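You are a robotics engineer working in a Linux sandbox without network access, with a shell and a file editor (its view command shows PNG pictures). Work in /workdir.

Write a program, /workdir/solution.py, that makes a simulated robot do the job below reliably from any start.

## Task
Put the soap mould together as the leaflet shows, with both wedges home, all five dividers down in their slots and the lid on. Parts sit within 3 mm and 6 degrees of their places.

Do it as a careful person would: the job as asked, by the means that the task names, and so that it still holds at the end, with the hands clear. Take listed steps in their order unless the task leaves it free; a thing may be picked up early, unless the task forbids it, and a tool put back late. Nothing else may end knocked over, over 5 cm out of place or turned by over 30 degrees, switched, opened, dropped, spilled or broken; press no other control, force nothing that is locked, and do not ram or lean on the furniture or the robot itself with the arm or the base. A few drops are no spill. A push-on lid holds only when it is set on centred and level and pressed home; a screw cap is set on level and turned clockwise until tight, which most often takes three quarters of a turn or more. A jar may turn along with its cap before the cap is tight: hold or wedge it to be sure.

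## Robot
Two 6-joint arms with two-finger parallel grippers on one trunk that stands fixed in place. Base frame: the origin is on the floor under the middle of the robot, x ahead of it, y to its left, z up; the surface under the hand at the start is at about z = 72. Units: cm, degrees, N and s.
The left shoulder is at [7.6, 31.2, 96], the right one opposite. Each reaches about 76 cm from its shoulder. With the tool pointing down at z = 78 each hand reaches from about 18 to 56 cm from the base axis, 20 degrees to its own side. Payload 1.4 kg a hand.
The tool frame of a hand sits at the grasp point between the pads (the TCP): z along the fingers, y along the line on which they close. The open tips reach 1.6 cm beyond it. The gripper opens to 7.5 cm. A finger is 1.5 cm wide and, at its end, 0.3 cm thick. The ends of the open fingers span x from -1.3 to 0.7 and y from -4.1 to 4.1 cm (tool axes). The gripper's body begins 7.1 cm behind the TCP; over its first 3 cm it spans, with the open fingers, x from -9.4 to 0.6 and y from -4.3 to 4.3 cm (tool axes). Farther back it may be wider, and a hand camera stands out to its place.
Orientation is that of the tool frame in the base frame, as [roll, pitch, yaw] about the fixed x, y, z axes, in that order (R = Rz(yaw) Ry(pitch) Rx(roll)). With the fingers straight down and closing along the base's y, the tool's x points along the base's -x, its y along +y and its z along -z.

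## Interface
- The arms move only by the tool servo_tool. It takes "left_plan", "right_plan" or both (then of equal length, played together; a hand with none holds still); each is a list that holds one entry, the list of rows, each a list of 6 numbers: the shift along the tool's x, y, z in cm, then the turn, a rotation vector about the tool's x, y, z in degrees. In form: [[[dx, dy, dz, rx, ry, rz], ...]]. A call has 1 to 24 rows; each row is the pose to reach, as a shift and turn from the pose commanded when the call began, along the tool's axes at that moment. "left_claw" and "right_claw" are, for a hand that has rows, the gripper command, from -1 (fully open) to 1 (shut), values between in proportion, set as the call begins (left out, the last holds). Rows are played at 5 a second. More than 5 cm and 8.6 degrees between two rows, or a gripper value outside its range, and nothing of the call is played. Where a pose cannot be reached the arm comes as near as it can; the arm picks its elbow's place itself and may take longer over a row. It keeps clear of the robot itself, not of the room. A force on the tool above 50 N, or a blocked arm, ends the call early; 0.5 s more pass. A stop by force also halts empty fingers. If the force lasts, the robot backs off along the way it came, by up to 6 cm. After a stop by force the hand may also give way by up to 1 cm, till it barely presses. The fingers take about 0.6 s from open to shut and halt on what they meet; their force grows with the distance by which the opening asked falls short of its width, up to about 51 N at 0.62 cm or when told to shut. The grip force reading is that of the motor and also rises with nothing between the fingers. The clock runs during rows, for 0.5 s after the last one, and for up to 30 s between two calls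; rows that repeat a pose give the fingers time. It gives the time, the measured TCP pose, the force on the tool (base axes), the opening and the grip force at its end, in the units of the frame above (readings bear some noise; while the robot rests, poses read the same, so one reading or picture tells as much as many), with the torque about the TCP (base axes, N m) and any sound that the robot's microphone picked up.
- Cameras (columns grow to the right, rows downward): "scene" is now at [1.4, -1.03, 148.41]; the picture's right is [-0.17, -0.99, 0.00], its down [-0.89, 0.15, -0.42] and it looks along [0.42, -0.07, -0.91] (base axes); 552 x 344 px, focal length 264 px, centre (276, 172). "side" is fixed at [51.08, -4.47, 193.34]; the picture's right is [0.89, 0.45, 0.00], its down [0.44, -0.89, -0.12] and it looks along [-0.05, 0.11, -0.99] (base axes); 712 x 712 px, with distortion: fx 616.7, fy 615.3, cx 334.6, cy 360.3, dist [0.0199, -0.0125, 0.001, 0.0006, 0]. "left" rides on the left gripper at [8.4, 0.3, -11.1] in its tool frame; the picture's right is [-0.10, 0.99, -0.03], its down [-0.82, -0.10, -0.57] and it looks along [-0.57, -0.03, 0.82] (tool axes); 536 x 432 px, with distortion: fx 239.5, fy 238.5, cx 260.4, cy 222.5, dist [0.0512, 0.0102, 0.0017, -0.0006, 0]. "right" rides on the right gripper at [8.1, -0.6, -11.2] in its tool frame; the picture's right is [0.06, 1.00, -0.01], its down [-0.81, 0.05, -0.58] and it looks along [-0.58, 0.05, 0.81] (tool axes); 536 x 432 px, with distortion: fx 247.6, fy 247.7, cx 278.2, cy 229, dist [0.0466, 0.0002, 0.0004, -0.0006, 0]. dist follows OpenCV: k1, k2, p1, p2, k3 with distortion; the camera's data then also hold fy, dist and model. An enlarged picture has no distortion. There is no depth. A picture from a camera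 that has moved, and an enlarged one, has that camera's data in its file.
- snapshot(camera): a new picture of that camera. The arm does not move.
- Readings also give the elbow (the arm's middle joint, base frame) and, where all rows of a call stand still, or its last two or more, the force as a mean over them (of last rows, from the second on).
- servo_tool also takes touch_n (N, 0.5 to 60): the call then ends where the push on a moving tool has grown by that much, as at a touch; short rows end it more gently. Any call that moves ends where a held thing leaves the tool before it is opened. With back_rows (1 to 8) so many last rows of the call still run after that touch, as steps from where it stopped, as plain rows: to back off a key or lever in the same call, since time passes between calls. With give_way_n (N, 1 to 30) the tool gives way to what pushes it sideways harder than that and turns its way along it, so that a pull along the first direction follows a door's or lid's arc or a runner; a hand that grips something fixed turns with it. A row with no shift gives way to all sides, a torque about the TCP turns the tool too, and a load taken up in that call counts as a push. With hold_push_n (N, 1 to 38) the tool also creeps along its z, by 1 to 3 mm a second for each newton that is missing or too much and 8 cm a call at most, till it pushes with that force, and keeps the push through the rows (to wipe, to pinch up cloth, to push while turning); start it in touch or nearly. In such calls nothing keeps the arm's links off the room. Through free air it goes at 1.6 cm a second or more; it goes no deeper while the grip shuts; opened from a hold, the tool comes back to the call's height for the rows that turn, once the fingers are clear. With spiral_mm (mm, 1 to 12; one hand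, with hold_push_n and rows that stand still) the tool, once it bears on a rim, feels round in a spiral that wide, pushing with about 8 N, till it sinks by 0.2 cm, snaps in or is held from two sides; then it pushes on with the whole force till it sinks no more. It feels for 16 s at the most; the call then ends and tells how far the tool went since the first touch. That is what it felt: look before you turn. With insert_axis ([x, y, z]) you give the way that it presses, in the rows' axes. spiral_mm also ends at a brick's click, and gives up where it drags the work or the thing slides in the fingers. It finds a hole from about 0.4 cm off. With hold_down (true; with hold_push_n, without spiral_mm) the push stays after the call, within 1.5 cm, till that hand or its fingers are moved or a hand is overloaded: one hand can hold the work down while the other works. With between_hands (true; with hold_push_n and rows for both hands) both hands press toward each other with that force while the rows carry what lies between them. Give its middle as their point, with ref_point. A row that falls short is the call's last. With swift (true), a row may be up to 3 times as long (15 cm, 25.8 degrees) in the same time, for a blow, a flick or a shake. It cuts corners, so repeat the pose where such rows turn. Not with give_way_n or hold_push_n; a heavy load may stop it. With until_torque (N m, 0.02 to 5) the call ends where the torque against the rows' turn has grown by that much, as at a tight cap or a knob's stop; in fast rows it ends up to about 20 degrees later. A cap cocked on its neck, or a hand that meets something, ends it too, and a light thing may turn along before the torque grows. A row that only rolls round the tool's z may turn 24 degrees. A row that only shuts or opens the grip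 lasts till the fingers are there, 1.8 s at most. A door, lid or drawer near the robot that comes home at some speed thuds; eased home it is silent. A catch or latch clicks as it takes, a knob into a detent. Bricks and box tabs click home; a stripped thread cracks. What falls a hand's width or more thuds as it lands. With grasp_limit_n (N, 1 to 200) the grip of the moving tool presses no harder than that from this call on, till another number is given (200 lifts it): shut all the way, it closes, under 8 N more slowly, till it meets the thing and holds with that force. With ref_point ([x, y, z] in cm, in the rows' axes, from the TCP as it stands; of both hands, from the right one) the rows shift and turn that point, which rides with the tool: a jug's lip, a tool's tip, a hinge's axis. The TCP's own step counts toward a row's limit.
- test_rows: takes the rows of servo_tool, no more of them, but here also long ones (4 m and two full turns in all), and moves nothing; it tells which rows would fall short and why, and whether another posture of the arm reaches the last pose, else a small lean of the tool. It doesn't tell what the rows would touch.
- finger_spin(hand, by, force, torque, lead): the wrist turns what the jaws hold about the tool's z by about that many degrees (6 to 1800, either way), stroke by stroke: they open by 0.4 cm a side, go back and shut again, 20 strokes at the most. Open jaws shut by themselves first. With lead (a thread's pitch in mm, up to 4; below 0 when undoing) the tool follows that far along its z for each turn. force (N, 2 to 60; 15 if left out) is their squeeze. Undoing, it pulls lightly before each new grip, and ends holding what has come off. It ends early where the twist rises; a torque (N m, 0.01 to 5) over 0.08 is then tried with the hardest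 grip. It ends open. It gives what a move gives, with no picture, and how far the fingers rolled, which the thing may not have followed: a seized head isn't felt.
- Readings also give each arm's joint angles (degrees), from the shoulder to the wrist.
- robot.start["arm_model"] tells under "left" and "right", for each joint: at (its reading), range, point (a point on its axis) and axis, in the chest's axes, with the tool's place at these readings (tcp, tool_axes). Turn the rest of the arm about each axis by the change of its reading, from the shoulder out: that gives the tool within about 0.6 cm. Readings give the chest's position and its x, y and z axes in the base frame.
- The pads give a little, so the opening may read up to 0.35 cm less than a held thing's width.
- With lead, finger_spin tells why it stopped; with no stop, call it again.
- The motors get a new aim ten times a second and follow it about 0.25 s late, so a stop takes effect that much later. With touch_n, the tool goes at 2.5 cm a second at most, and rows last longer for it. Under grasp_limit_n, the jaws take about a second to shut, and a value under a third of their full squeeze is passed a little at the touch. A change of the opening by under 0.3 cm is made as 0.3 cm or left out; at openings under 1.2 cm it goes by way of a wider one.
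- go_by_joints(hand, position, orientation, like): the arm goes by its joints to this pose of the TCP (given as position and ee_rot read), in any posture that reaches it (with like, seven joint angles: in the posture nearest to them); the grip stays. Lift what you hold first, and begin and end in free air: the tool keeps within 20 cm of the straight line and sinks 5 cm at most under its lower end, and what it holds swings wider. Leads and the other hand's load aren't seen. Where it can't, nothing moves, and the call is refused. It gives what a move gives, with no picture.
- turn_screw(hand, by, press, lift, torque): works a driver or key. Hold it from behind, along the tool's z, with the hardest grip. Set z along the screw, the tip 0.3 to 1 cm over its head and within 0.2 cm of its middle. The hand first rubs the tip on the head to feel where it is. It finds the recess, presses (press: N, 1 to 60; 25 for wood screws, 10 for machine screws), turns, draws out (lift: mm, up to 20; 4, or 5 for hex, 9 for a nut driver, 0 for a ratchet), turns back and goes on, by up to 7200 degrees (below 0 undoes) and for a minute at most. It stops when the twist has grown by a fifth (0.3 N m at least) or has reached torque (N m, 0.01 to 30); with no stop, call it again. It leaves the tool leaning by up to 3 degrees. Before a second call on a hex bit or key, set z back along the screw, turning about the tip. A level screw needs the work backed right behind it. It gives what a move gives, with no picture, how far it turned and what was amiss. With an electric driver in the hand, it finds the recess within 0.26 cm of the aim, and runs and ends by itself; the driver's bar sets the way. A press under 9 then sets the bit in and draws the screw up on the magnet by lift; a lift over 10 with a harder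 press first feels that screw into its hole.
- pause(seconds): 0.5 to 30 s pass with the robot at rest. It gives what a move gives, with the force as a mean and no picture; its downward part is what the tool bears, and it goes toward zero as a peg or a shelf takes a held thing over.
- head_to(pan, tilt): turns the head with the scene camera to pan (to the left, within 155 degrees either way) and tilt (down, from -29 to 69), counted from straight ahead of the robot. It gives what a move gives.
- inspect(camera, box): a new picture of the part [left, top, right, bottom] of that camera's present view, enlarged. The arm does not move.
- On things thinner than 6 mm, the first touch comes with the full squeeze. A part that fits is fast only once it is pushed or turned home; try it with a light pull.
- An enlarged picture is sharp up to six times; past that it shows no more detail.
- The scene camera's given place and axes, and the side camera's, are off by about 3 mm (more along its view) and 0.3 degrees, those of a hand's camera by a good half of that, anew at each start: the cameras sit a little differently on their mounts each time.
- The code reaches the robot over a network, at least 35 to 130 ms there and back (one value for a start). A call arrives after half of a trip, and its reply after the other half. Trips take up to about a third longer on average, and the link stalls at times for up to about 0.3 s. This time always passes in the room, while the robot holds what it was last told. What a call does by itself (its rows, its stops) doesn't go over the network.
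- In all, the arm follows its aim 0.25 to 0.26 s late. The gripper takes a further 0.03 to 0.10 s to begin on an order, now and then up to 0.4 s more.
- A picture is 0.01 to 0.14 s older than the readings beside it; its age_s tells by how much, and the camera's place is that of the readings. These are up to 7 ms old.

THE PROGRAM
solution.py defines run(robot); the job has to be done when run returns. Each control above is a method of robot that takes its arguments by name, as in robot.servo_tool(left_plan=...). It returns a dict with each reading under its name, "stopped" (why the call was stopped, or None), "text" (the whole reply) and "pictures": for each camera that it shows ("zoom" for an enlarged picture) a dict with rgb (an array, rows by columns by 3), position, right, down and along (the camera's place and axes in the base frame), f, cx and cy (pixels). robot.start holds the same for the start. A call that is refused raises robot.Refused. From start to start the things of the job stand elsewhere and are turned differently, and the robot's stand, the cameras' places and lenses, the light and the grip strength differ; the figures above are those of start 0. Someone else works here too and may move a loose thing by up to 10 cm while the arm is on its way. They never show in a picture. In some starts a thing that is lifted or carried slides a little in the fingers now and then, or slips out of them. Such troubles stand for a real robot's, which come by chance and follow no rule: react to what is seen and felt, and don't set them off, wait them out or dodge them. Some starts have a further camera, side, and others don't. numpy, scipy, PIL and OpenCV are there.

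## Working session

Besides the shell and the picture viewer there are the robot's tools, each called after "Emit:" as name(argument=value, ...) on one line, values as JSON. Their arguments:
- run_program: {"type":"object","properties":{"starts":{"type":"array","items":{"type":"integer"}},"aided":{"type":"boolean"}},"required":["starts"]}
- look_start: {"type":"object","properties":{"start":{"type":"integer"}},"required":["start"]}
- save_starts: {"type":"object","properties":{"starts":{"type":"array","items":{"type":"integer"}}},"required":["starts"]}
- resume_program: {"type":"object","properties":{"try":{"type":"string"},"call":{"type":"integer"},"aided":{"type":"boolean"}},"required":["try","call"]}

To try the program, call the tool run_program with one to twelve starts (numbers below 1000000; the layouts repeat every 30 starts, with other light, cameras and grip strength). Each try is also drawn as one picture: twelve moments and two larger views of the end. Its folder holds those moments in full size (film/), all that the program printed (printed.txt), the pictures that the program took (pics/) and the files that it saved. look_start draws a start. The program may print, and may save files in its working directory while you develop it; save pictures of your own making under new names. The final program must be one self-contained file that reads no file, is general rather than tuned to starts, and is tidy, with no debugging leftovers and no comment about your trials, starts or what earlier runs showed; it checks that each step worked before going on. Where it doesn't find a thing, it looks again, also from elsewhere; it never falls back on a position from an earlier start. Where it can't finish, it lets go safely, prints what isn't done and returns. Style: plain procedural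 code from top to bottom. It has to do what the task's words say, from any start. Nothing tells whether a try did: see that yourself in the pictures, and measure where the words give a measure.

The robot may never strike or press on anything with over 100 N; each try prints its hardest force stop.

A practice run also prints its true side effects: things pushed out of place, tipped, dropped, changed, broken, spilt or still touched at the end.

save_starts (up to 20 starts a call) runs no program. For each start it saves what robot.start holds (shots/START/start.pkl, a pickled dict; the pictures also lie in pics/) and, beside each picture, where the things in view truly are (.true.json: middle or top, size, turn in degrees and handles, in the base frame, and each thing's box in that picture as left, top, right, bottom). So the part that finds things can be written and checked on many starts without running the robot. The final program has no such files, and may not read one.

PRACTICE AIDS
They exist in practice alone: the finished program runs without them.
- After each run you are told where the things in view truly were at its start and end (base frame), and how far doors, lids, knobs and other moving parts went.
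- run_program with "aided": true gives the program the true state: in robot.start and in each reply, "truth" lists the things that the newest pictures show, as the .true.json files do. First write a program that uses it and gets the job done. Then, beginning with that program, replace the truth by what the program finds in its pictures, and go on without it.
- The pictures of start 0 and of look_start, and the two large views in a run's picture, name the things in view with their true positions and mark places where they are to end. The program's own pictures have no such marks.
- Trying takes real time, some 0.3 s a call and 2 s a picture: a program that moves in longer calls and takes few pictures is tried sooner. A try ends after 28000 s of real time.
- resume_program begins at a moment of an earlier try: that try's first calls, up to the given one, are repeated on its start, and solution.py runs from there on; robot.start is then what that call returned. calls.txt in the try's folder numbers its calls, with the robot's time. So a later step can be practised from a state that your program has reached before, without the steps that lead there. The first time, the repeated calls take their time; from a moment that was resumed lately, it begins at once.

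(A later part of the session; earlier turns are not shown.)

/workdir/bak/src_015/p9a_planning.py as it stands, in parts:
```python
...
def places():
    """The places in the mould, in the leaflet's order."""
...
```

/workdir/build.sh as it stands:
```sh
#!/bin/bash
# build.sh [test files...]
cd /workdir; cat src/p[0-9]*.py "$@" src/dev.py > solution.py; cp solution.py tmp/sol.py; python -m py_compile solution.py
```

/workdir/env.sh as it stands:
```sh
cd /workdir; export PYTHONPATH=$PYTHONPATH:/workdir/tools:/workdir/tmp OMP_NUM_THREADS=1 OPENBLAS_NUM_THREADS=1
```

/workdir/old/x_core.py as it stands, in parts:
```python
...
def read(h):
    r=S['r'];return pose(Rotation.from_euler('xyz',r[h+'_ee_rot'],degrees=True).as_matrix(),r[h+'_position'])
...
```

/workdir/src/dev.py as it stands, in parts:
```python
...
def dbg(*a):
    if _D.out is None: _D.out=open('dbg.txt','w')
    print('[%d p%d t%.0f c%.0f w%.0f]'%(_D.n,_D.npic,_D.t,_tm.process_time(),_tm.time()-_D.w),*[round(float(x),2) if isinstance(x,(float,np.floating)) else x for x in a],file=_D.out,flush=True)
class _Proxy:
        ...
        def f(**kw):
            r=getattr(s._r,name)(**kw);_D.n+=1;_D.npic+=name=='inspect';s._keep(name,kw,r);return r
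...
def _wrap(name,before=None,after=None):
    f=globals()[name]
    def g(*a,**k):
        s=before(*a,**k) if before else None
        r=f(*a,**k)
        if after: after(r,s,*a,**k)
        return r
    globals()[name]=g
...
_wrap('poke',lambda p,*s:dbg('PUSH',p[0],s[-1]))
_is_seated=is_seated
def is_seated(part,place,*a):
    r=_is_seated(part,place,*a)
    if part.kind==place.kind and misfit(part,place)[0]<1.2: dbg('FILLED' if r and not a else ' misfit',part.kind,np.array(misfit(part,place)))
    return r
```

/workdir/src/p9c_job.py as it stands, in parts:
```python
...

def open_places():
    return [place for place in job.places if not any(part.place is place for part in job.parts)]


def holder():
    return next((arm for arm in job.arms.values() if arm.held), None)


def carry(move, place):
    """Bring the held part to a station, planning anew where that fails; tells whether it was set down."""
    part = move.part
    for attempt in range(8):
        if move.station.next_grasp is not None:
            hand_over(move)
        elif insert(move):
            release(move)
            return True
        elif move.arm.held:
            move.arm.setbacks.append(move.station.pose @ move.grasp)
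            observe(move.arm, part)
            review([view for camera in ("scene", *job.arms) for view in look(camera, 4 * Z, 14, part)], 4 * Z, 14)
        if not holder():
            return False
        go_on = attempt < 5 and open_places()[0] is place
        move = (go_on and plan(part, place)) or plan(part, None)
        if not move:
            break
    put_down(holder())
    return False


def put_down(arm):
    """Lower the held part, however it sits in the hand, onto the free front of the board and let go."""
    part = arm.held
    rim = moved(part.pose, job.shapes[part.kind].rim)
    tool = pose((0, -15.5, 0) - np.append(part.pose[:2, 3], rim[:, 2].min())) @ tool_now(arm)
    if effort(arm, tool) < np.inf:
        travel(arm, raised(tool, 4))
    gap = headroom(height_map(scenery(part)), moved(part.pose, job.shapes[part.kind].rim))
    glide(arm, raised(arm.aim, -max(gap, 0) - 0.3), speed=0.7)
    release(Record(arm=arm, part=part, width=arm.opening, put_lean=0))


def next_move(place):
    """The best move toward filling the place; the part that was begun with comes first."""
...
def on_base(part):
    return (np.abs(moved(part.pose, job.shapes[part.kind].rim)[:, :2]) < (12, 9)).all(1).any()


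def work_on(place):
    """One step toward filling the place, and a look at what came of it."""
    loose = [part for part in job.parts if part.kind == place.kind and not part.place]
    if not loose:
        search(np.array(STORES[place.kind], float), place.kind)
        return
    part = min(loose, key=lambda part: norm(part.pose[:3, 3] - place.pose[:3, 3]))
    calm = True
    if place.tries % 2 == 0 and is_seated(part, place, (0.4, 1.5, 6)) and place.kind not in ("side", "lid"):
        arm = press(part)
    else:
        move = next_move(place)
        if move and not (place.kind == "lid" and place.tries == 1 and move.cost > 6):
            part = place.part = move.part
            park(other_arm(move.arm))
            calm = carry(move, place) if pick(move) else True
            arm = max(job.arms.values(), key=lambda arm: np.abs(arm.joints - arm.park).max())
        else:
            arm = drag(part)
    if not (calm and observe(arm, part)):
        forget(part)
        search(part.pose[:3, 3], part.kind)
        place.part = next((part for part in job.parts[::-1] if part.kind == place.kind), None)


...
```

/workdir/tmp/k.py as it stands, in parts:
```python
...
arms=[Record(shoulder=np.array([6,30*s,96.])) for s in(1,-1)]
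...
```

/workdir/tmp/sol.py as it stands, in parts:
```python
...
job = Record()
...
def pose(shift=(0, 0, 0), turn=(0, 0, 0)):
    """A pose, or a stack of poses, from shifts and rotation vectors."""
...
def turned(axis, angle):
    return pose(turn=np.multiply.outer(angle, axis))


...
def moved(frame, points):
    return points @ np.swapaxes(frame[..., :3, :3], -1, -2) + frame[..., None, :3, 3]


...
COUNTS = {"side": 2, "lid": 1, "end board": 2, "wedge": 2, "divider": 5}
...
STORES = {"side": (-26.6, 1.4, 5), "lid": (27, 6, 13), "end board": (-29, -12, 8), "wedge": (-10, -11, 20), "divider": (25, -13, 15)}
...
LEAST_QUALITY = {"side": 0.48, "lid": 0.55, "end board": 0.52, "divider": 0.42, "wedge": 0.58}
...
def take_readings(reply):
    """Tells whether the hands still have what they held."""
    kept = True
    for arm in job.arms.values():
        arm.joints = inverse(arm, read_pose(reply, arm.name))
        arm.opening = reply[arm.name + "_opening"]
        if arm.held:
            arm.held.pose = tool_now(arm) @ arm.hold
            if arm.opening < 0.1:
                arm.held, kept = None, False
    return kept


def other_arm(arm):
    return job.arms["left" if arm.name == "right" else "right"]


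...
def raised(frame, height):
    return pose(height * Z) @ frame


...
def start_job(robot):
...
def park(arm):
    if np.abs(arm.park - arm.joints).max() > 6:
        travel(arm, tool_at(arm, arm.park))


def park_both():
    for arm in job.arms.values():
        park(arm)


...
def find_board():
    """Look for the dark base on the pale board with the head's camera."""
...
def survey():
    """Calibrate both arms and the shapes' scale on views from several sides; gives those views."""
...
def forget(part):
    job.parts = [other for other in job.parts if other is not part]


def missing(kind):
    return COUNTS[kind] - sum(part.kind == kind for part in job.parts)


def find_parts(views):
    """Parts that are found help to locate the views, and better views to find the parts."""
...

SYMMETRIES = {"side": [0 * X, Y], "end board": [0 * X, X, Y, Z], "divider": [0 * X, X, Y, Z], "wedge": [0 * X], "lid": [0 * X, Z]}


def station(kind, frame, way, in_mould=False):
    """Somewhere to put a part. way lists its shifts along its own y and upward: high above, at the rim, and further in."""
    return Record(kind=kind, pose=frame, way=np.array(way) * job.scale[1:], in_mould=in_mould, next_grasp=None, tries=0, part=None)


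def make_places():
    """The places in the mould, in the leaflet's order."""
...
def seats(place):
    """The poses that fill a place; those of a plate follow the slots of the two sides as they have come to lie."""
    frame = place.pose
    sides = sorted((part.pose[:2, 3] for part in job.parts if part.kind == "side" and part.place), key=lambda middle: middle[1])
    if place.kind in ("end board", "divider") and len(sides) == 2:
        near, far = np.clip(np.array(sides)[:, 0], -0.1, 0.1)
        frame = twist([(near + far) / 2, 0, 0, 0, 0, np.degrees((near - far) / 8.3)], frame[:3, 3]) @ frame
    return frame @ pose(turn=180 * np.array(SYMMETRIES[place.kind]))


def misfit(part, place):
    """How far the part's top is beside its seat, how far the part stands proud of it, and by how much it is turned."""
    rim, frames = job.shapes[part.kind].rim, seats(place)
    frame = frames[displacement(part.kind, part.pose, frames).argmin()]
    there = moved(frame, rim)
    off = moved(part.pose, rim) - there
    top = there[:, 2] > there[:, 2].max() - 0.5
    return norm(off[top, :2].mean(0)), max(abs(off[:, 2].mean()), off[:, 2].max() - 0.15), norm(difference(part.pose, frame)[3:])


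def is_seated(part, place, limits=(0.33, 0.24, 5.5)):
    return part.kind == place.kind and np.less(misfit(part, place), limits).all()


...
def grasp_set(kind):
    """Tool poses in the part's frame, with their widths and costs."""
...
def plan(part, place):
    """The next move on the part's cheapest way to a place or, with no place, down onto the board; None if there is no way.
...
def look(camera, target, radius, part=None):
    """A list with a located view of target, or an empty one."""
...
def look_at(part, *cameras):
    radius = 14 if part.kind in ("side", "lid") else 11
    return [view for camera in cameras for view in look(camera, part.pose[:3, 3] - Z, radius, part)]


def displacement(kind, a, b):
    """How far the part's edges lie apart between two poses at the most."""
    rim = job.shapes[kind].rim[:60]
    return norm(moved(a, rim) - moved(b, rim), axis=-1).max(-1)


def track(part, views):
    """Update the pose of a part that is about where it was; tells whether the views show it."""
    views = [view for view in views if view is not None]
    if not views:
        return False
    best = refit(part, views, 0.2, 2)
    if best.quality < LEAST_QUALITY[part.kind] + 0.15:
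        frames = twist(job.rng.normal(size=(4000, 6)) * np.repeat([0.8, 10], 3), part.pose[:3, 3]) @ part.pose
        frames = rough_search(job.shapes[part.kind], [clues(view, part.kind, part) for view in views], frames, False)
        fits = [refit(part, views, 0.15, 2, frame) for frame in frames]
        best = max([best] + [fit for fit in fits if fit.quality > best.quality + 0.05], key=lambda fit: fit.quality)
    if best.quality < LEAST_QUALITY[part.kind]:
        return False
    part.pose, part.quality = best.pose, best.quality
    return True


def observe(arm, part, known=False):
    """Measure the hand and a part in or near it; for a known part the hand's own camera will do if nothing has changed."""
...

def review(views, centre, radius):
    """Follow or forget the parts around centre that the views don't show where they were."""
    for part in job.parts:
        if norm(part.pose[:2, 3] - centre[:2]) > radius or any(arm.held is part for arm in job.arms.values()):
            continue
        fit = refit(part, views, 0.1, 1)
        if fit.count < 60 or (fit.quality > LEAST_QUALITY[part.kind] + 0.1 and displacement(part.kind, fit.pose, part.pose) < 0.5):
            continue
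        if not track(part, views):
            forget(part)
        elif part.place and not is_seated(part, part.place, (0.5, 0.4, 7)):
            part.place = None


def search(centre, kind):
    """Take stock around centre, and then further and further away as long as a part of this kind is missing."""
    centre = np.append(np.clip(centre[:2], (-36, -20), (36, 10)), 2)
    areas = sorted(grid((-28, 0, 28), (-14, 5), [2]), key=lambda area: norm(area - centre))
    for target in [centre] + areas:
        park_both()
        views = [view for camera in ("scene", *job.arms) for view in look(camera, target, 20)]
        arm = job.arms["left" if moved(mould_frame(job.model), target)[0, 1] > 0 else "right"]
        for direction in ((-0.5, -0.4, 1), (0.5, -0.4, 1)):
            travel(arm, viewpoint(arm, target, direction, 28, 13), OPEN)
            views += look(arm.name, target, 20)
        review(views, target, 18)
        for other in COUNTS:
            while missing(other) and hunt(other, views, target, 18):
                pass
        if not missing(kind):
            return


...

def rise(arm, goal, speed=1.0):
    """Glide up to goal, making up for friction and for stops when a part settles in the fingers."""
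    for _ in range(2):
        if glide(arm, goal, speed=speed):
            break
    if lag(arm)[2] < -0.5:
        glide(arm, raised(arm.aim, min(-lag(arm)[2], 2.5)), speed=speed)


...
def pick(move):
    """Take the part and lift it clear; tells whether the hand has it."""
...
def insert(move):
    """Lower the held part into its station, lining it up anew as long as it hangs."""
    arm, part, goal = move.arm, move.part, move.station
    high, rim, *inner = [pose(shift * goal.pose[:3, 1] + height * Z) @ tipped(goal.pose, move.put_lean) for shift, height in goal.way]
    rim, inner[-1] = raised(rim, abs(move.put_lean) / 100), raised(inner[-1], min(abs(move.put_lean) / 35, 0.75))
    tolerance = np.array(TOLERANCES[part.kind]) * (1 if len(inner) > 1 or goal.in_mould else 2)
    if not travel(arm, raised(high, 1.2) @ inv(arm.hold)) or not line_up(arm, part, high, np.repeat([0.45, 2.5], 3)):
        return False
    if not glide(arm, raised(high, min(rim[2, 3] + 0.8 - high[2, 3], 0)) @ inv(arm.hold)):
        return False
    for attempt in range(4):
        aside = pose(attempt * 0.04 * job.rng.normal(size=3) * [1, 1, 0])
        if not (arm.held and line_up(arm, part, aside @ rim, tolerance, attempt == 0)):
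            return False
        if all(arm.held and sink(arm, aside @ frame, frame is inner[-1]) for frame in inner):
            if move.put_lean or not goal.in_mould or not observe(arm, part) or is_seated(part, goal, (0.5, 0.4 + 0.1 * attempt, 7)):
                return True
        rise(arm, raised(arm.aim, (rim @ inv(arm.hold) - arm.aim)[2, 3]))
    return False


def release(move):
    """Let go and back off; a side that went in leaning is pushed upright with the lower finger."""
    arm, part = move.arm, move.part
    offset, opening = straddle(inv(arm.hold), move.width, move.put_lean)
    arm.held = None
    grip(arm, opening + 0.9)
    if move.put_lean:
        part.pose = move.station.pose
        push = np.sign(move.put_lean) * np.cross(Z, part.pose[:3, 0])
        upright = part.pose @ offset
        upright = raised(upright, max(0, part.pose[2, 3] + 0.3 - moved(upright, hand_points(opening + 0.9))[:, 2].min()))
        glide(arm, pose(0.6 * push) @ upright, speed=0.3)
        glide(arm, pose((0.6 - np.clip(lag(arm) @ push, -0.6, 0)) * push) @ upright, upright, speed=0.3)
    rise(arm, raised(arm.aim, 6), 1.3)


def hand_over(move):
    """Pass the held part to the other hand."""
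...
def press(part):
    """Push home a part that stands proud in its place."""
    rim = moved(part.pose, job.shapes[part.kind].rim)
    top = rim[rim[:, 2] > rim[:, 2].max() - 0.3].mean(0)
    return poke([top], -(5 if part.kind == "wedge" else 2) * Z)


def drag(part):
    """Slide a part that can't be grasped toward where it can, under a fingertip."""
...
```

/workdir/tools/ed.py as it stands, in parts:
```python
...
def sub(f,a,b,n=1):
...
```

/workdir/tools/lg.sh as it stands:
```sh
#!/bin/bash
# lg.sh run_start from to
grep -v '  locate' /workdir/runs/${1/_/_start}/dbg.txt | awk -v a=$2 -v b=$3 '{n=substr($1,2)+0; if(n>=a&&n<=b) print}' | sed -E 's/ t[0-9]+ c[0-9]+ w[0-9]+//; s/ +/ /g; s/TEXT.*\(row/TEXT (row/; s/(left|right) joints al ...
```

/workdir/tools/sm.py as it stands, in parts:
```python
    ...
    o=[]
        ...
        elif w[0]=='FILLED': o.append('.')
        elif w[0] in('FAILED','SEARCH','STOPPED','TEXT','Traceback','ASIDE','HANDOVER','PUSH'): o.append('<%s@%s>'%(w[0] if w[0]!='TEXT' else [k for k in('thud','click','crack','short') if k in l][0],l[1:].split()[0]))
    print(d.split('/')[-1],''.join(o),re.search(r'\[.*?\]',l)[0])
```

```bash
. /workdir/env.sh; cd /workdir; cp -r src bak/src_016; cat tools/ed.py; cat > tmp/e.py <<'E'
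from ed import *
sub('p9a','''def is_seated(part, place, limits=(0.33, 0.24, 5.5)):
    return part.kind == place.kind and np.less(misfit(part, place), limits).all()
''','''def is_seated(part, place, leeway=0):
    return part.kind == place.kind and np.less(misfit(part, place), np.add(MISFIT_LIMITS[part.kind], leeway)).all()
''')
sub('p9a','''"wedge": [0 * X], "lid": [0 * X, Z]}
''','''"wedge": [0 * X], "lid": [0 * X, Z]}
# Little more than the top edge of a plate shows, but a plate that is down between the sides can only be in its slots.
MISFIT_LIMITS = {"side": (0.33, 0.24, 4), "end board": (0.55, 0.24, 15), "divider": (0.55, 0.24, 15), "wedge": (0.33, 0.22, 5.5),
                 "lid": (0.24, 0.24, 3)}
''')
sub('p9b','''fit.quality > best.quality + 0.05]''','''fit.quality > best.quality + 0.04 + 7 / (1 + fit.count)]''')
sub('p9b','''        if fit.count < 60 or (fit.quality > LEAST_QUALITY[part.kind] + 0.1 and displacement(part.kind, fit.pose, part.pose) < 0.5):
            continue
        if not track(part, views):
            forget(part)
        elif part.place and not is_seated(part, part.place, (0.5, 0.4, 7)):
            part.place = None
''','''        if fit.count < 60:
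            continue
        if fit.quality > LEAST_QUALITY[part.kind] + 0.1:
            part.pose = fit.pose
        elif not track(part, views):
            forget(part)
    assign_places()


def assign_places():
    """Note which parts are in their places. There is more leeway for one that was seated before or has been pressed."""
    for part in job.parts:
        before, part.place = part.place, None
        for place in open_places():
            if is_seated(part, place, np.array([0.06, 0.05, 1]) * min((place is before) + place.presses, 3)):
                part.place = place
                if part.kind in PLATES:
                    part.pose = nearest_seat(part, place)


def open_places():
    return [place for place in job.places if not any(part.place is place for part in job.parts)]


def look_at_mould(part=None):
    return [view for camera in ("scene", *job.arms) for view in look(camera, 4 * Z, 13, part)]
''')
sub('p9c','''def open_places():
    return [place for place in job.places if not any(part.place is place for part in job.parts)]


''','')
sub('p9a','''def misfit(part, place):
    """How far the part's top is beside its seat, how far the part stands proud of it, and by how much it is turned."""
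    rim, frames = job.shapes[part.kind].rim, seats(place)
    frame = frames[displacement(part.kind, part.pose, frames).argmin()]
''','''def nearest_seat(part, place):
    return min(seats(place), key=lambda frame: displacement(part.kind, part.pose, frame))


def misfit(part, place):
    """How far the part's top is beside its seat, how far the part stands proud of it, and by how much it is turned."""
    rim, frame = job.shapes[part.kind].rim, nearest_seat(part, place)
''')
sub('p9a','''place.kind in ("end board", "divider") and''','''place.kind in PLATES and''')
sub('p9a','''SYMMETRIES = {''','''PLATES = "end board", "divider"
SYMMETRIES = {''')
sub('p9a','tries=0, part=None)','tries=0, presses=0, part=None)')
sub('p9b','is_seated(part, goal, (0.5, 0.4 + 0.1 * attempt, 7))','is_seated(part, goal, np.add((0, 0.16, 2), 0.1 * attempt))')
sub('p9b','''        part.pose = move.station.pose
        push''','''        push''')
s=open('src/p9c_job.py').read()
a=s.index('def carry');b=s.index('def put_down')
s=s[:a]+'''def carry(move, place):
    """Bring the held part to a station, planning anew where it has slid or doesn't go in; tells whether it was set down."""
    part = move.part
    for attempt in range(8):
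        if attempt or displacement(part.kind, move.arm.hold, inv(move.grasp)) > 1:
            first = open_places()[0]
            in_turn = first.kind == part.kind or (first.kind != "side" and part.kind != "lid")
            move = (in_turn and attempt < 5 and plan(part, place)) or plan(part, None)
        if not move:
            break
        if move.station.next_grasp is not None:
            hand_over(move)
        elif insert(move):
            part.pose = move.station.pose
            release(move)
            return True
        elif move.arm.held:
            move.arm.setbacks.append(move.station.pose @ move.grasp)
            observe(move.arm, part)
            review(look_at_mould(part), 4 * Z, 14)
        if not holder():
            return False
    put_down(holder())
    return False


'''+s[b:]
a=s.index('def work_on')
s=s[:a]+'''def check(arm, part):
    """Measure a part that was handled; tells whether it was seen. The mould shows best from both sides, with the hands parked."""
    if not on_base(part):
        return observe(arm, part)
    close = look_at(part, arm.name)
    park_both()
    views = look_at_mould(part)
    seen = track(part, close + views)
    review(views, 4 * Z, 14, part)
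    return seen


def work_on(place):
    """One step toward filling the place, and a look at what came of it."""
    loose = [part for part in job.parts if part.kind == place.kind and not part.place]
    if not loose:
        search(np.array(STORES[place.kind], float), place.kind)
        return
    part = min(loose, key=lambda part: norm(part.pose[:3, 3] - place.pose[:3, 3]))
    calm = True
    if place.tries % 3 != 1 and misfit(part, place)[1] > 0.2 and is_seated(part, place, (0.1, 1.3, 1)):
        place.presses += 1
        arm = press(part)
    else:
        move = next_move(place)
        if move and not (place.kind == "lid" and place.tries == 1 and move.cost > 6):
            part = place.part = move.part
            park(other_arm(move.arm))
            calm = carry(move, place) if pick(move) else True
            arm = max(job.arms.values(), key=lambda arm: np.abs(arm.joints - arm.park).max())
        else:
            arm = drag(part)
    if not (calm and check(arm, part)):
        forget(part)
        search(part.pose[:3, 3], part.kind)
        place.part = next((part for part in job.parts[::-1] if part.kind == place.kind), None)


def assemble():
    find_parts(survey())
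    job.places, job.grasps = make_places(), {kind: grasp_set(kind) for kind in COUNTS}
    while open_places() and open_places()[0].tries < 12:
        place = open_places()[0]
        place.tries += 1
        try:
            work_on(place)
        except (job.robot.Refused, ValueError) as error:
            print(f"A step with the {place.kind} was broken off: {error}")
            if holder():
                put_down(holder())
            search(4 * Z, place.kind)
    park_both()


def run(robot):
    start_job(robot)
    if not find_board():
        print("Not done: the work board with the mould's base wasn't found.")
        return
    assemble()
    if open_places():
        print("Not done, not in place:", ", ".join(place.kind for place in open_places()))
'''
open('src/p9c_job.py','w').write(s)
sub('p9b','def review(views, centre, radius):','def review(views, centre, radius, measured=None):')
sub('p9b','''        if norm(part.pose[:2, 3] - centre[:2]) > radius or any(arm.held is part for arm in job.arms.values()):''','''        if part is measured or is_held(part) or norm(part.pose[:2, 3] - centre[:2]) > radius:''')
sub('p9b','''def review(''','''def is_held(part):
    return any(arm.held is part for arm in job.arms.values())


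def review(''')
sub('p9b','''            if is_seated(part, place, np.array(''','''            if not is_held(part) and is_seated(part, place, np.array(''')
sub('p9b','''            if arm.held:
                arm.setbacks.pop()
''','''            foot = lowest(part)
            if arm.held and observe(arm, part, True) and lowest(part) < foot - 0.5:
                rise(arm, raised(arm.aim, foot - lowest(part)))
            if arm.held:
                arm.setbacks.pop()
''')
sub('p9b','''def rise(''','''def lowest(part):
    return moved(part.pose, job.shapes[part.kind].rim)[:, 2].min()


def rise(''')
sub('p9c','''    rim = moved(part.pose, job.shapes[part.kind].rim)
    tool = pose((0, -15.5, 0) - np.append(part.pose[:2, 3], rim[:, 2].min()))''','''    tool = pose((0, -15.5, 0) - np.append(part.pose[:2, 3], lowest(part)))''')
s=open('src/dev.py').read()
s=s[:s.index('_is_seated=is_seated')]+'''def _assigned(r,s):
    for p in job.parts:
        b=[q for o,q,_ in s if o is p][0];m=[q for o,_,q in s if o is p][0]
        if p.place is not b: dbg('FILLED' if p.place else 'UNSEATED',p.kind,m)
        elif not p.place and m[0]<1.2: dbg(' misfit',p.kind,m)
    dbg(' state',*['%s%.0f/%.0f'%(p.kind[0],100*m[0],100*m[1]) for p,_,m in s if p.place])
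_wrap('assign_places',lambda:[(p,p.place,min((np.array(misfit(p,q)) for q in job.places if q.kind==p.kind),key=lambda m:m[0])) for p in job.parts],_assigned)
_wrap('put_down',lambda a:dbg('ASIDE',a.name))
def _work(place,f=work_on):
    try: f(place)
    except Exception: dbg(_tb.format_exc());raise
work_on=_work
'''
open('src/dev.py','w').write(s)
E
python tmp/e.py; sed -i "s/'FAILED','SEARCH'/'UNSEATED','SEARCH'/" tools/sm.py; ./build.sh
```

```text
import re
def sub(f,a,b,n=1):
    f='/workdir/src/'+[x for x in __import__('os').listdir('/workdir/src') if x.startswith(f)][0]
    s=open(f).read();assert s.count(a)>=1,(f,a);assert n==0 or s.count(a)==n,(f,a,s.count(a));open(f,'w').write(s.replace(a,b))
def fn(f,text,name=None):
    """replace top-level functions by name (first def in text decides the place)"""
    f='/workdir/src/'+[x for x in __import__('os').listdir('/workdir/src') if x.startswith(f)][0]
    name=name or re.search(r'^def (\w+)',text,re.M).group(1);s=open(f).read()
    m=re.search(r'^def %s\(.*?\n\n\n(?=\S|\Z)'%name,s,re.M|re.S);assert m,name
    open(f,'w').write(s[:m.start()]+text.strip('\n')+'\n\n\n'+s[m.end():])
def rm(f,name):
    f='/workdir/src/'+[x for x in __import__('os').listdir('/workdir/src') if x.startswith(f)][0]
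    s=open(f).read();m=re.search(r'^def %s\(.*?\n\n\n(?=\S|\Z)'%name,s,re.M|re.S);assert m,name
    open(f,'w').write(s[:m.start()]+s[m.end():])
```

```bash
. /workdir/env.sh; cd /workdir; cat > tmp/e.py <<'E'
from ed import *
sub('p9b','''                pass
        if not missing(kind):''','''                assign_places()
        if not missing(kind):''')
E
python tmp/e.py; ./build.sh; df -h /workdir | tail -1; du -sh runs
```

```text
/dev/vda        252G  3.5G   78G   5% /
1.9G	runs
```

Emit:
run_program(starts=[32,41,43,44,45,48,52,30], aided=true)

```text
start 32: the program ran to its end; ended at 944 s after 723 calls; force stops 0; side effects: none; picture: runs/017_start32/film.png
truly, at the start (base frame, cm): slotted side middle [55.6, 41.9, 74.6], turned 104.0 degrees; slotted side middle [49.8, 40.5, 74.6], turned 104.0 degrees; end board middle [38.1, 44.4, 74.0], turned 104.0 degrees; end board middle [39.4, 39.1, 74.0], turned 104.0 degrees; divider middle [46.5, -5.5, 74.0], turned 106.0 degrees; divider middle [49.8, -10.2, 74.0], turned 104.0 degrees; divider middle [50.7, -14.3, 74.0], turned 104.0 degrees; divider middle [53.0, -16.7, 74.0], turned 105.0 degrees; divider middle [52.1, -21.0, 74.0], turned 111.0 degrees; wedge middle [40.7, 32.2, 73.7], turned -76.0 degrees; wedge middle [47.6, 16.2, 72.5], turned 156.0 degrees; mould lid middle [67.5, -4.1, 73.4], turned 16.0 degrees; toothpaste tube middle [57.0, -40.5, 77.6], turned -116.0 degrees; mould board middle [51.8, 12.9, 72.3], turned -76.0 degrees; roll-on deodorant middle [71.2, -39.2, 75.5], turned -15.0 degrees; mould base middle [57.6, 14.3, 73.7], turned -76.0 degrees
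truly, at the end (base frame, cm): slotted side middle [53.1, 13.2, 76.2], turned 103.0 degrees; slotted side middle [62.2, 15.3, 76.2], turned -77.0 degrees; end board middle [59.7, 5.4, 76.7], turned 103.0 degrees; end board middle [55.5, 23.1, 76.7], turned 103.0 degrees; divider middle [56.3, 19.8, 76.7], turned 103.0 degrees; divider middle [56.9, 17.0, 76.7], turned 103.0 degrees; divider middle [58.3, 11.4, 76.7], turned 103.0 degrees; divider middle [58.9, 8.6, 76.7], turned 103.0 degrees; divider middle [57.6, 14.2, 76.7], turned 103.0 degrees; wedge middle [49.6, 19.0, 75.3], turned -77.0 degrees; wedge middle [52.6, 6.5, 75.3], turned -77.0 degrees; mould lid middle [43.2, 10.2, 73.8], turned 101.0 degrees; toothpaste tube middle [57.0, -40.5, 77.6], turned -116.0 degrees
Not done, not in place: side, lid

start 41: the program did not end by itself; ended at 192 s after 101 calls; force stops 0; side effects: none; picture: runs/017_start41/film.png
truly, at the start (base frame, cm): slotted side middle [65.5, 12.5, 78.9], turned 86.0 degrees; slotted side middle [59.9, 12.9, 78.9], turned 86.0 degrees; end board middle [50.5, 19.7, 78.4], turned 86.0 degrees; end board middle [50.1, 14.5, 78.4], turned 86.0 degrees; divider middle [46.4, -27.2, 78.4], turned 74.0 degrees; divider middle [45.1, -34.3, 78.4], turned 92.0 degrees; divider middle [45.2, -36.6, 78.4], turned 86.0 degrees; divider middle [46.8, -39.4, 78.4], turned 85.0 degrees; divider middle [45.1, -42.7, 78.4], turned 82.0 degrees; wedge middle [55.0, 9.1, 77.0], turned 168.0 degrees; wedge middle [47.7, -10.6, 77.0], turned -24.0 degrees; mould lid middle [67.0, -46.5, 77.5], turned 81.0 degrees; mould board middle [53.9, -12.5, 76.8], turned -94.0 degrees; conditioner bottle middle [58.2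, 38.8, 83.8], turned 10.0 degrees; mould base middle [59.5, -12.8, 78.1], turned -94.0 degrees
truly, at the end (base frame, cm): slotted side middle [65.2, 12.7, 78.9], turned 86.0 degrees; slotted side middle [63.7, -13.0, 80.5], turned 86.0 degrees; end board middle [50.2, 19.7, 78.4], turned 86.0 degrees; end board middle [49.8, 14.6, 78.4], turned 86.0 degrees; divider middle [46.3, -27.1, 78.4], turned 74.0 degrees; divider middle [45.0, -34.2, 78.4], turned 92.0 degrees; divider middle [45.1, -36.6, 78.4], turned 86.0 degrees; divider middle [46.8, -39.3, 78.4], turned 85.0 degrees; divider middle [45.1, -42.7, 78.4], turned 82.0 degrees; wedge middle [54.7, 9.2, 77.0], turned 168.0 degrees; wedge middle [47.5, -10.6, 77.0], turned -24.0 degrees; mould lid middle [67.0, -46.4, 77.5], turned 81.0 degrees; conditioner bottle middle [58.2, 38.8, 83.8], turned 10.0 degrees; mould board middle [53.7, -12.4, 76.8], turned -94.0 degrees; shampoo flask middle [51.8, -67.5, 79.9], turned 167.0 degrees

start 43: the program ran to its end; ended at 1467 s after 1216 calls; force stops 0; side effects: none; picture: runs/017_start43/film.png
truly, at the start (base frame, cm): slotted side middle [65.7, 24.5, 79.3], turned 92.0 degrees; slotted side middle [59.8, 24.3, 79.3], turned 92.0 degrees; end board middle [49.2, 30.2, 78.7], turned 92.0 degrees; end board middle [49.4, 24.8, 78.7], turned 92.0 degrees; divider middle [49.2, -19.1, 78.7], turned 92.0 degrees; divider middle [48.2, -26.5, 78.7], turned 93.0 degrees; divider middle [50.5, -31.0, 78.7], turned 84.0 degrees; divider middle [50.4, -33.4, 78.7], turned 92.0 degrees; divider middle [50.2, -36.1, 78.7], turned 88.0 degrees; wedge middle [49.4, 17.9, 78.4], turned -88.0 degrees; wedge middle [53.6, 19.9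, 77.2], turned 24.0 degrees; mould lid middle [73.2, -28.4, 78.1], turned -32.0 degrees
truly, at the end (base frame, cm): slotted side middle [57.5, -2.9, 80.9], turned 92.0 degrees; slotted side middle [66.8, -2.6, 80.9], turned -87.0 degrees; end board middle [62.6, -11.8, 81.5], turned -88.0 degrees; end board middle [61.8, 6.2, 81.5], turned 92.0 degrees; divider middle [61.9, 2.9, 81.5], turned 92.0 degrees; divider middle [62.3, -5.6, 81.5], turned 92.0 degrees; divider middle [62.1, 0.1, 81.5], turned 92.0 degrees; divider middle [62.2, -2.8, 81.5], turned 92.0 degrees; divider middle [62.4, -8.4, 81.5], turned 92.0 degrees; wedge middle [55.2, 3.4, 80.0], turned -87.0 degrees; wedge middle [55.7, -9.5, 80.0], turned -87.0 degrees; mould lid middle [62.3, -2.7, 85.4], turned -88.0 degrees

start 44: the program ran to its end; ended at 925 s after 716 calls; force stops 0; side effects: none; picture: runs/017_start44/film.png
truly, at the start (base frame, cm): slotted side middle [64.5, 3.6, 74.6], turned 79.0 degrees; slotted side middle [59.3, 6.7, 74.6], turned 79.0 degrees; end board middle [49.1, 10.5, 74.0], turned 81.0 degrees; end board middle [49.5, 7.4, 74.0], turned 79.0 degrees; divider middle [41.1, -33.9, 74.0], turned 80.0 degrees; divider middle [39.2, -39.1, 74.0], turned 79.0 degrees; divider middle [37.8, -41.0, 74.0], turned 76.0 degrees; divider middle [36.1, -48.6, 74.0], turned 72.0 degrees; divider middle [34.2, -51.6, 74.0], turned 64.0 degrees; wedge middle [52.0, 1.6, 72.5], turned -59.0 degrees; wedge middle [43.2, -19.9, 72.5], turned -177.0 degrees; mould lid middle [60.7, -47.6, 73.4], turned 100.0 degrees; mould board middle [50.0, -20.0, 72.4], turned -101.0 degrees; mould base middle [55.6, -21.0, 73.7], turned -101.0 degrees
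truly, at the end (base frame, cm): slotted side middle [50.0, -20.6, 76.2], turned 80.0 degrees; slotted side middle [58.6, -22.2, 76.2], turned 81.0 degrees; end board middle [52.9, -29.9, 76.8], turned 80.0 degrees; end board middle [55.7, -12.9, 76.8], turned 80.0 degrees; divider middle [53.9, -24.1, 76.8], turned 80.0 degrees; divider middle [53.5, -26.8, 76.8], turned 79.0 degrees; divider middle [54.8, -18.7, 76.8], turned 80.0 degrees; divider middle [55.2, -16.0, 76.8], turned 80.0 degrees; divider middle [54.3, -21.4, 76.8], turned 80.0 degrees; wedge middle [47.0, -26.3, 75.3], turned -100.0 degrees; wedge middle [49.0, -14.3, 75.3], turned -100.0 degrees; mould lid middle [54.4, -21.3, 80.7], turned 80.0 degrees; mould board middle [48.8, -20.5, 72.4], turned -99.0 degrees; mould base middle [54.3, -21.4, 73.7], turned -100.0 degrees

start 45: the program ran to its end; ended at 897 s after 747 calls; force stops 0; side effects: none; picture: runs/017_start45/film.png
truly, at the start (base frame, cm): slotted side middle [66.2, 8.2, 73.0], turned 85.0 degrees; slotted side middle [60.5, 8.7, 73.0], turned 85.0 degrees; end board middle [51.2, 15.8, 72.4], turned 85.0 degrees; end board middle [50.7, 10.6, 72.4], turned 85.0 degrees; divider middle [47.3, -31.8, 72.4], turned 92.0 degrees; divider middle [42.3, -38.1, 72.4], turned 75.0 degrees; divider middle [44.4, -41.3, 72.4], turned 85.0 degrees; divider middle [44.7, -46.6, 72.4], turned 87.0 degrees; divider middle [43.6, -49.2, 72.4], turned 85.0 degrees; wedge middle [49.6, -11.3, 70.8], turned 124.0 degrees; wedge middle [49.2, -1.2, 72.1], turned -95.0 degrees; mould lid middle [64.4, -52.6, 71.5], turned -7.0 degrees; roll-on deodorant middle [63.1, 30.9, 73.9], turned -171.0 degrees
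truly, at the end (base frame, cm): slotted side middle [54.2, -17.6, 74.6], turned 87.0 degrees; slotted side middle [63.1, -18.1, 74.6], turned -93.0 degrees; end board middle [58.1, -26.5, 75.2], turned -93.0 degrees; end board middle [59.2, -9.2, 75.2], turned 87.0 degrees; divider middle [46.7, -31.4, 71.1], turned 75.0 degrees; divider middle [41.8, -40.4, 72.0], turned 87.0 degrees; divider middle [40.5, -42.0, 72.4], turned 87.0 degrees; divider middle [44.9, -48.5, 72.0], turned 87.0 degrees; divider middle [43.9, -50.2, 72.4], turned 87.0 degrees; wedge middle [51.9, -23.7, 73.7], turned -92.0 degrees; wedge middle [52.6, -11.3, 73.7], turned -93.0 degrees; mould lid middle [64.9, -53.0, 71.5], turned -5.0 degrees; roll-on deodorant middle [63.1, 30.9, 73.9], turned -171.0 degrees; mould board middle [53.0, -17.5, 70.7], turned -93.0 degrees
truly, parts that move: brown carton back bottom flap turns from 90 (shut) to 0 (open) degrees: 0 at the start, 0 to 0 on the way, 0 at the end; brown carton back wall turns from 90 (shut) to 0 (open) degrees: 178 at the start, 178 to 178 on the way, 178 at the end
Not done, not in place: divider, divider, divider, divider, divider, lid

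start 48: the program ran to its end; ended at 1686 s after 1528 calls; force stops 0; side effects: none; picture: runs/017_start48/film.png
truly, at the start (base frame, cm): slotted side middle [69.9, 20.6, 72.3], turned 80.0 degrees; slotted side middle [64.0, 21.6, 72.3], turned 80.0 degrees; end board middle [54.9, 29.7, 71.7], turned 80.0 degrees; end board middle [54.0, 24.4, 71.7], turned 80.0 degrees; divider middle [42.9, -22.0, 71.7], turned 74.0 degrees; divider middle [43.8, -24.7, 71.7], turned 80.0 degrees; divider middle [42.7, -26.9, 71.7], turned 81.0 degrees; divider middle [42.4, -32.9, 71.7], turned 80.0 degrees; divider middle [41.6, -37.0, 71.7], turned 80.0 degrees; wedge middle [57.1, 12.1, 69.8], turned 28.0 degrees; wedge middle [49.8, 4.0, 69.8], turned 163.0 degrees; mould lid middle [60.4, -34.5, 71.1], turned -1.0 degrees; mould board middle [54.9, -4.4, 70.1], turned -100.0 degrees; mould base middle [60.8, -5.4, 71.4], turned -100.0 degrees
truly, at the end (base frame, cm): slotted side middle [55.6, -4.5, 73.8], turned 80.0 degrees; slotted side middle [64.8, -6.1, 73.8], turned -100.0 degrees; end board middle [61.8, 3.6, 74.4], turned 80.0 degrees; end board middle [58.8, -14.3, 74.4], turned 80.0 degrees; divider middle [60.3, -5.3, 74.4], turned 80.0 degrees; divider middle [59.8, -8.1, 74.4], turned 80.0 degrees; divider middle [60.8, -2.5, 74.4], turned 80.0 degrees; divider middle [61.3, 0.3, 74.4], turned 80.0 degrees; divider middle [59.4, -11.0, 74.4], turned 80.0 degrees; wedge middle [52.5, -10.6, 72.9], turned -100.0 degrees; wedge middle [54.6, 2.1, 72.9], turned -100.0 degrees; mould lid middle [60.3, -5.2, 78.2], turned 80.0 degrees

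start 52: the program ran to its end; ended at 1176 s after 840 calls; force stops 0; side effects: none; picture: runs/017_start52/film.png
truly, at the start (base frame, cm): slotted side middle [50.4, 44.3, 74.6], turned 105.0 degrees; slotted side middle [44.6, 42.7, 74.6], turned 105.0 degrees; end board middle [32.8, 46.3, 74.0], turned 105.0 degrees; end board middle [34.2, 41.0, 74.0], turned 105.0 degrees; divider middle [45.3, -6.0, 74.0], turned 105.0 degrees; divider middle [45.8, -8.2, 74.0], turned 105.0 degrees; divider middle [46.8, -12.2, 74.0], turned 105.0 degrees; divider middle [48.1, -14.1, 74.0], turned 102.0 degrees; divider middle [49.0, -20.3, 74.0], turned 105.0 degrees; wedge middle [35.7, 34.2, 73.7], turned -75.0 degrees; wedge middle [39.8, 14.4, 72.6], turned 59.0 degrees; mould lid middle [70.8, -5.7, 73.3], turned -38.0 degrees; mould board middle [47.3, 15.1, 72.4], turned -75.0 degrees; mould base middle [53.1, 16.6, 73.7], turned -75.0 degrees
truly, at the end (base frame, cm): slotted side middle [48.7, 15.4, 76.1], turned 105.0 degrees; slotted side middle [57.7, 17.9, 76.1], turned -75.0 degrees; end board middle [55.5, 7.8, 76.7], turned 105.0 degrees; end board middle [50.9, 25.4, 76.7], turned 105.0 degrees; divider middle [51.7, 22.2, 76.7], turned 105.0 degrees; divider middle [52.5, 19.4, 76.7], turned 105.0 degrees; divider middle [53.2, 16.6, 76.7], turned -75.0 degrees; divider middle [54.0, 13.9, 76.7], turned 105.0 degrees; divider middle [54.7, 11.1, 76.7], turned 106.0 degrees; wedge middle [45.0, 21.1, 75.3], turned -75.0 degrees; wedge middle [48.3, 8.6, 75.3], turned -75.0 degrees; mould lid middle [53.3, 16.7, 80.6], turned -75.0 degrees; mould base middle [53.2, 16.6, 73.7], turned -75.0 degrees; mould board middle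 [47.3, 15.1, 72.4], turned -75.0 degrees; mould leaflet middle [64.7, 61.4, 83.5], turned -71.0 degrees

start 30: the program did not end by itself; ended at 268 s after 200 calls; force stops 0; side effects: none; picture: runs/017_start30/film.png
truly, at the start (base frame, cm): slotted side middle [60.6, 25.6, 76.2], turned 91.0 degrees; slotted side middle [54.8, 25.5, 76.2], turned 91.0 degrees; end board middle [44.6, 31.7, 75.7], turned 91.0 degrees; end board middle [44.7, 26.4, 75.7], turned 91.0 degrees; divider middle [42.5, -17.3, 75.7], turned 89.0 degrees; divider middle [44.7, -20.8, 75.7], turned 91.0 degrees; divider middle [45.8, -25.5, 75.7], turned 87.0 degrees; divider middle [44.0, -30.7, 75.7], turned 91.0 degrees; divider middle [44.3, -36.9, 75.7], turned 102.0 degrees; wedge middle [45.0, -3.6, 73.8], turned 6.0 degrees; wedge middle [47.0, 22.0, 75.4], turned -111.0 degrees; mould lid middle [64.1, -35.1, 75.1], turned -141.0 degrees; roll-on deodorant middle [35.5, 46.4, 77.4], turned 59.0 degrees
truly, at the end (base frame, cm): slotted side middle [52.1, -1.0, 77.7], turned 91.0 degrees; slotted side middle [61.2, -1.0, 77.7], turned -89.0 degrees; end board middle [44.6, 31.7, 75.7], turned 91.0 degrees; end board middle [56.6, 7.8, 78.3], turned 90.0 degrees; divider middle [42.5, -17.3, 75.7], turned 89.0 degrees; divider middle [44.7, -20.8, 75.7], turned 91.0 degrees; divider middle [45.8, -25.5, 75.7], turned 87.0 degrees; divider middle [44.0, -30.7, 75.7], turned 91.0 degrees; divider middle [44.3, -36.9, 75.7], turned 102.0 degrees; wedge middle [45.0, -3.6, 73.8], turned 6.0 degrees; wedge middle [47.0, 22.0, 75.4], turned -111.0 degrees; mould lid middle [64.1, -35.1, 75.1], turned -141.0 degrees; roll-on deodorant middle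 [35.5, 46.4, 77.4], turned 59.0 degrees
```

```bash
. /workdir/env.sh; cd /workdir; python tools/sm.py runs/017_*; for s in 41 30; do ls runs/017_start$s; cat runs/017_start$s/printed.txt; tail -3 runs/017_start$s/dbg.txt; tail -2 runs/017_start$s/calls.txt | cut -c1-200; done; dmesg 2>/dev/null | grep -i "kill\|oom" | tail
```

```text
017_start30  sL(0,18)~~. sL(6,0)x. eL~. [200 p102 t268 c66 w484]
017_start32  sL. sL. eL. eL. wL. wL wL wL. dL. dL. dR. dR. dR.<PUSH@537> lR!line<UNSEATED@588><ASIDE@588><SEARCH@592>....<SEARCH@600><PUSH@616><PUSH@629><PUSH@640><PUSH@652><PUSH@664><PUSH@676><SEARCH@688> sL!line!pick<PUSH@713><PUSH@716><PUSH@719> [723 p357 t944 c203 w1547]
017_start41  sL(30,42)!line<HANDOVER@66>~. [101 p45 t192 c67 w416]
017_start43  sL(12,42)~~. sL(24,0)!line!pick sL(24,12)xxxxxxxx!linexxxxxxxx!line sL. eL~~. eL eR~~. wL. wL wR!pick wR!pick wR!pick wR!pick wR!pick wR wL. dR. dRx. dRx~. dR~~.<SEARCH@1108> dR.<PUSH@1158> lR. [1216 p585 t1466 c200 w2687]
017_start44  sR(30,18)<HANDOVER@60><HANDOVER@69><HANDOVER@81>. sR(24,0). eR. eR. wR wL wR. wR wL wR. dR~. dR~. dR. dR~. dR~. lR. [716 p321 t925 c153 w1531]
017_start45  sR(42,24)<STOPPED@57>!pick sR(36,24)<STOPPED@83>!pick sR(30,24)!pick sL!line!pick sL(12,0) sR(0,12)~~. sR(24,0). eR. eL eR~~~. wR. wL!pick wL!pick wL!pick wR wL wR. dR!line!pick dR!line!pick dR!pick dR!pick dR!pick dR!pick dR!pick dR!pick dR!pick dR!pick dR!pick dR!pick [747 p349 t897 c150 w1534]
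017_start48  sL(18,36). sL(30,18)<STOPPED@103>xxxxxxxxxxxxxxxxxxxx!line sR. eL. eL. wL wL. wL wL wL!line!pick<SEARCH@1061> wL. dRx~. dR. dRx!line dR~!line<HANDOVER@1317><HANDOVER@1331>!line. dR. dR. lR. [1528 p826 t1685 c255 w3250]
017_start52  sL. sL. eL. eL. wL. wR wL. dL. dL. dLxxxx<SEARCH@504> dR<HANDOVER@530>. dR~~. dR.<PUSH@663> lL!line<ASIDE@707><SEARCH@711>....<SEARCH@719><SEARCH@772>. lL. [840 p405 t1176 c236 w1896]
calls.txt
dbg.txt
film
film.png
pics
printed.txt
solution.py
[101 p45 t192 c67 w416]  track side True 0.88 [-0.03  0.01  0.05 -0.41 -0.03 -0.04] [42, 43, 44, 45]
[101 p45 t192 c67 w416] FILLED side [0.03 0.05 0.41]
[101 p45 t192 c67 w416]  state s3/5
100 191.8 s inspect
101 192.1 s inspect
calls.txt
dbg.txt
film
film.png
pics
printed.txt
solution.py
[200 p102 t268 c66 w483]  track end board True 0.83 [-0.03  0.13  0.01  2.37 -0.1  -0.18] [99, 100, 101, 102]
[200 p102 t268 c66 w484] FILLED end board [0.04 0.01 2.38]
[200 p102 t268 c66 w484]  state s6/3 s3/3 e4/1
199 267.6 s inspect
200 267.8 s inspect
```

```bash
. /workdir/env.sh; cd /workdir; tools/lg.sh 017_32 525 616 | cut -c1-150; grep locate runs/017_start32/dbg.txt | awk '{n=substr($1,2)+0; if(n>=562&&n<=588) print}' | sed -E 's/ t[0-9]+ c[0-9]+ w[0-9]+//; s/ +/ /g; s/\b0\./\./g'
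```

```text
[525 p252] sink True 1 -.17 [.9, .6, -.4]
[526 p252] sink True 1 .42 [-2.7, -1.1, 2.8]
[529 p255] track divider True .58 [-.11 -. .12 -1.16 -.09 -.23] [253, 254, 255]
[529 p255] insert True .2 hold [-.11 .06 -.01 -.84 .03 1.17]
[537 p259] track divider True .65 [-.17 .01 . -1.53 .43 1.41] [256, 257, 258, 259]
[537 p259] FILLED divider [.19 . 2.22]
[537 p259] state s1/4 s3/5 e4/1 e6/0 w7/1 w8/1 d6/3 d10/3 d5/2 d9/3 d19/0
[537 p259] PUSH [17.37 -3.15 1.41] [-.58 -2.55 -1.5 ]
[549 p264] track lid True .82 [-.36 .18 -. -.05 -.05 -.36] [262, 263, 264]
[549 p264] PICK lid right [20.18 4.98 -.03] w 2.79 slack .58 cost 12.85 lean .0 .0 to [. .01 7.32]
[553 p266] track lid True .88 [-.02 .07 .02 .05 .19 .01] [265, 266]
[556 p268] track lid True .85 [-.01 .02 .02 .01 -.01 .04] [267, 268]
[559 p270] track lid True .88 [-.04 .04 .03 .03 -.02 -.06] [269, 270]
[559 p270] line_up True 6 [ .09 -.02 .13 .13 -.16 -.07]
[568 p273] track lid False .88 [-. -. -. -. -. .] [271, 272, 273]
[568 p273] picked True 2.86
[568 p273] INSERT right .0 [. .01 7.32]
[573 p276] track lid True .68 [ .17 .05 .13 .21 -.35 -.36] [274, 275, 276]
[577 p279] track lid True .68 [-.06 .03 .07 -.16 .23 -.21] [277, 278, 279]
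[577 p279] line_up True 6 [-.05 .18 -.49 .52 .64 -.5 ]
[582 p282] track lid False .68 [-. -. . . -. -.] [280, 281, 282]
[582 p282] line_up False 3 [ .5 .3 -1.93 -.81 .15 -1.28]
[582 p282] insert False 2.86 hold [-.2 .12 -.06 .44 -.08 .38]
[585 p285] track lid False .68 [ . -. . -. -. -.] [283, 284, 285]
[588 p288] track side False .88 [-. . . -. . -.] [286, 287, 288]
[588 p288] forget side [.01 4.72 4.87]
[588 p288] track side True .51 [-.04 -.38 .68 10.18 -.75 -.31] [286, 287, 288]
[588 p288] track end board False .91 [. . . . . .] [286, 287, 288]
[588 p288] forget end board [9.15 .01 5.45]
[588 p288] track divider False .8 [. . . . . .] [286, 287, 288]
[588 p288] forget divider [-5.75 .01 5.51]
[588 p288] track divider False .81 [ . -. . . . .] [286, 287, 288]
[588 p288] forget divider [-2.87 .01 5.51]
[588 p288] UNSEATED side [ .98 .89 10.59]
[588 p288] misfit lid [.9 .77 2.72]
[588 p288] state e2/0 w7/2 w8/3 d2/0 d2/0 d2/0
[588 p288] ASIDE right
[592 p288] forget lid [ .65 -15.12 .79]
[592 p288] SEARCH lid [ .65 -15.12 .79]
[600 p293] track side True .77 [ . .29 -.85 -10.08 .67 .38] [289, 290, 291, 292, 293]
[600 p293] FILLED side [.03 .05 .5 ]
[600 p293] state s3/5 e0/0 w6/3 w8/2 d26/2 d32/2 d19/5
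[600 p293] hunt side [289, 290, 291, 292, 293]
[600 p293] hunt lid .81 [ .64 -14.96 .39] [-. .06 1. ] [289, 290, 291, 292, 293]
[600 p293] state s3/5 e0/0 w6/3 w8/2 d0/0 d0/0 d0/0
[600 p293] hunt end board .88 [9.14 .25 5.4 ] [ . -. 1.] [289, 290, 291, 292, 293]
[600 p293] FILLED end board [.23 .05 .23]
[600 p293] state s3/5 e0/0 w6/3 w8/2 d0/0 d0/0 d0/0 e23/5
[600 p293] hunt divider .73 [-5.77 -.11 5.53] [.01 . 1. ] [289, 290, 291, 292, 293]
[600 p293] FILLED divider [.1 .03 .62]
[600 p293] state s3/5 e0/0 w6/3 w8/2 d0/0 d0/0 d0/0 e0/0 d10/3
[600 p293] hunt divider .75 [-2.92 -.28 5.52] [ . -. 1.] [289, 290, 291, 292, 293]
[600 p293] FILLED divider [.28 .02 .44]
[600 p293] state s3/5 e0/0 w6/3 w8/2 d0/0 d0/0 d0/0 e0/0 d0/0 d28/2
[600 p293] missing ['side']
[600 p293] SEARCH side [-26.6 1.4 5. ]
[608 p298] state s3/5 e10/2 w6/3 w8/2 d0/0 d0/0 d0/0 e0/0 d0/0 d0/0
[608 p298] hunt side [294, 295, 296, 297, 298]
[616 p303] state s3/5 e0/0 w6/3 w8/2 d0/0 d0/0 d0/0 e0/0 d0/0 d0/0
[616 p303] hunt side .5 [-22.04 12.81 -1.92] [ .02 -.75 -.66] [299, 300, 301, 302, 303]
[616 p303] state s3/5 e0/0 w6/3 w8/2 d0/0 d0/0 d0/0 e0/0 d0/0 d0/0
[616 p303] missing []
[616 p303] PUSH [-22.75 11.04 .48] [ 6.39 -8.39 -1.5 ]
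[566 p271] locate right 271 True .58 195 [ .08 .04 .09 -.09 -.38 .75]
[567 p272] locate scene 272 True .78 900 [-.01 -.01 -. -.01 .03 .04]
[568 p273] locate left 273 True .8 900 [ .02 .01 -.02 -.05 . . ]
[571 p274] locate right 274 False .36 900 [ . . . . . -.]
[571 p274] locate right 274 True .71 376 [ .24 .21 -.15 -.05 -.36 -.39]
[572 p275] locate scene 275 True .81 804 [ .04 .04 -.04 -.08 .35 -. ]
[573 p276] locate left 276 True .69 651 [-.12 -.08 .09 -.06 .11 .05]
[575 p277] locate right 277 False .38 900 [-. . . . . -.]
[575 p277] locate right 277 True .73 409 [-.12 -.03 -.03 -.12 -.05 .05]
[576 p278] locate scene 278 True .82 841 [ .02 .04 . -.51 .15 -.02]
[577 p279] locate left 279 True .74 709 [ .01 . -.01 .02 -.01 .01]
[580 p280] locate right 280 True .49 818 [-.42 -.11 -1.88 1.01 .18 -1.4 ]
[581 p281] locate scene 281 True .73 893 [ . -.02 . .25 -.09 -.01]
[582 p282] locate left 282 True .67 641 [-.03 -.02 .02 -.1 .08 -.06]
[583 p283] locate right 283 True .56 661 [ .85 -.35 -.15 1.07 .97 -.42]
[584 p284] locate scene 284 True .68 900 [-.01 -.01 .01 -.06 -.01 -.01]
[585 p285] locate left 285 True .67 604 [ .01 .01 -.01 .08 -.06 .04]
[586 p286] locate scene 286 True .66 892 [ . .01 -.03 -.06 .05 .01]
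[587 p287] locate left 287 True .71 577 [-.01 . -.01 -.14 .1 -.03]
[588 p288] locate right 288 True .53 522 [ .63 .53 .01 -.09 .11 -.04]
```

```bash
. /workdir/env.sh; cd /workdir; python tools/dv.py 017_32 0.75 271 272 273 277 280 281 282 288
```

```text
(no output)
```

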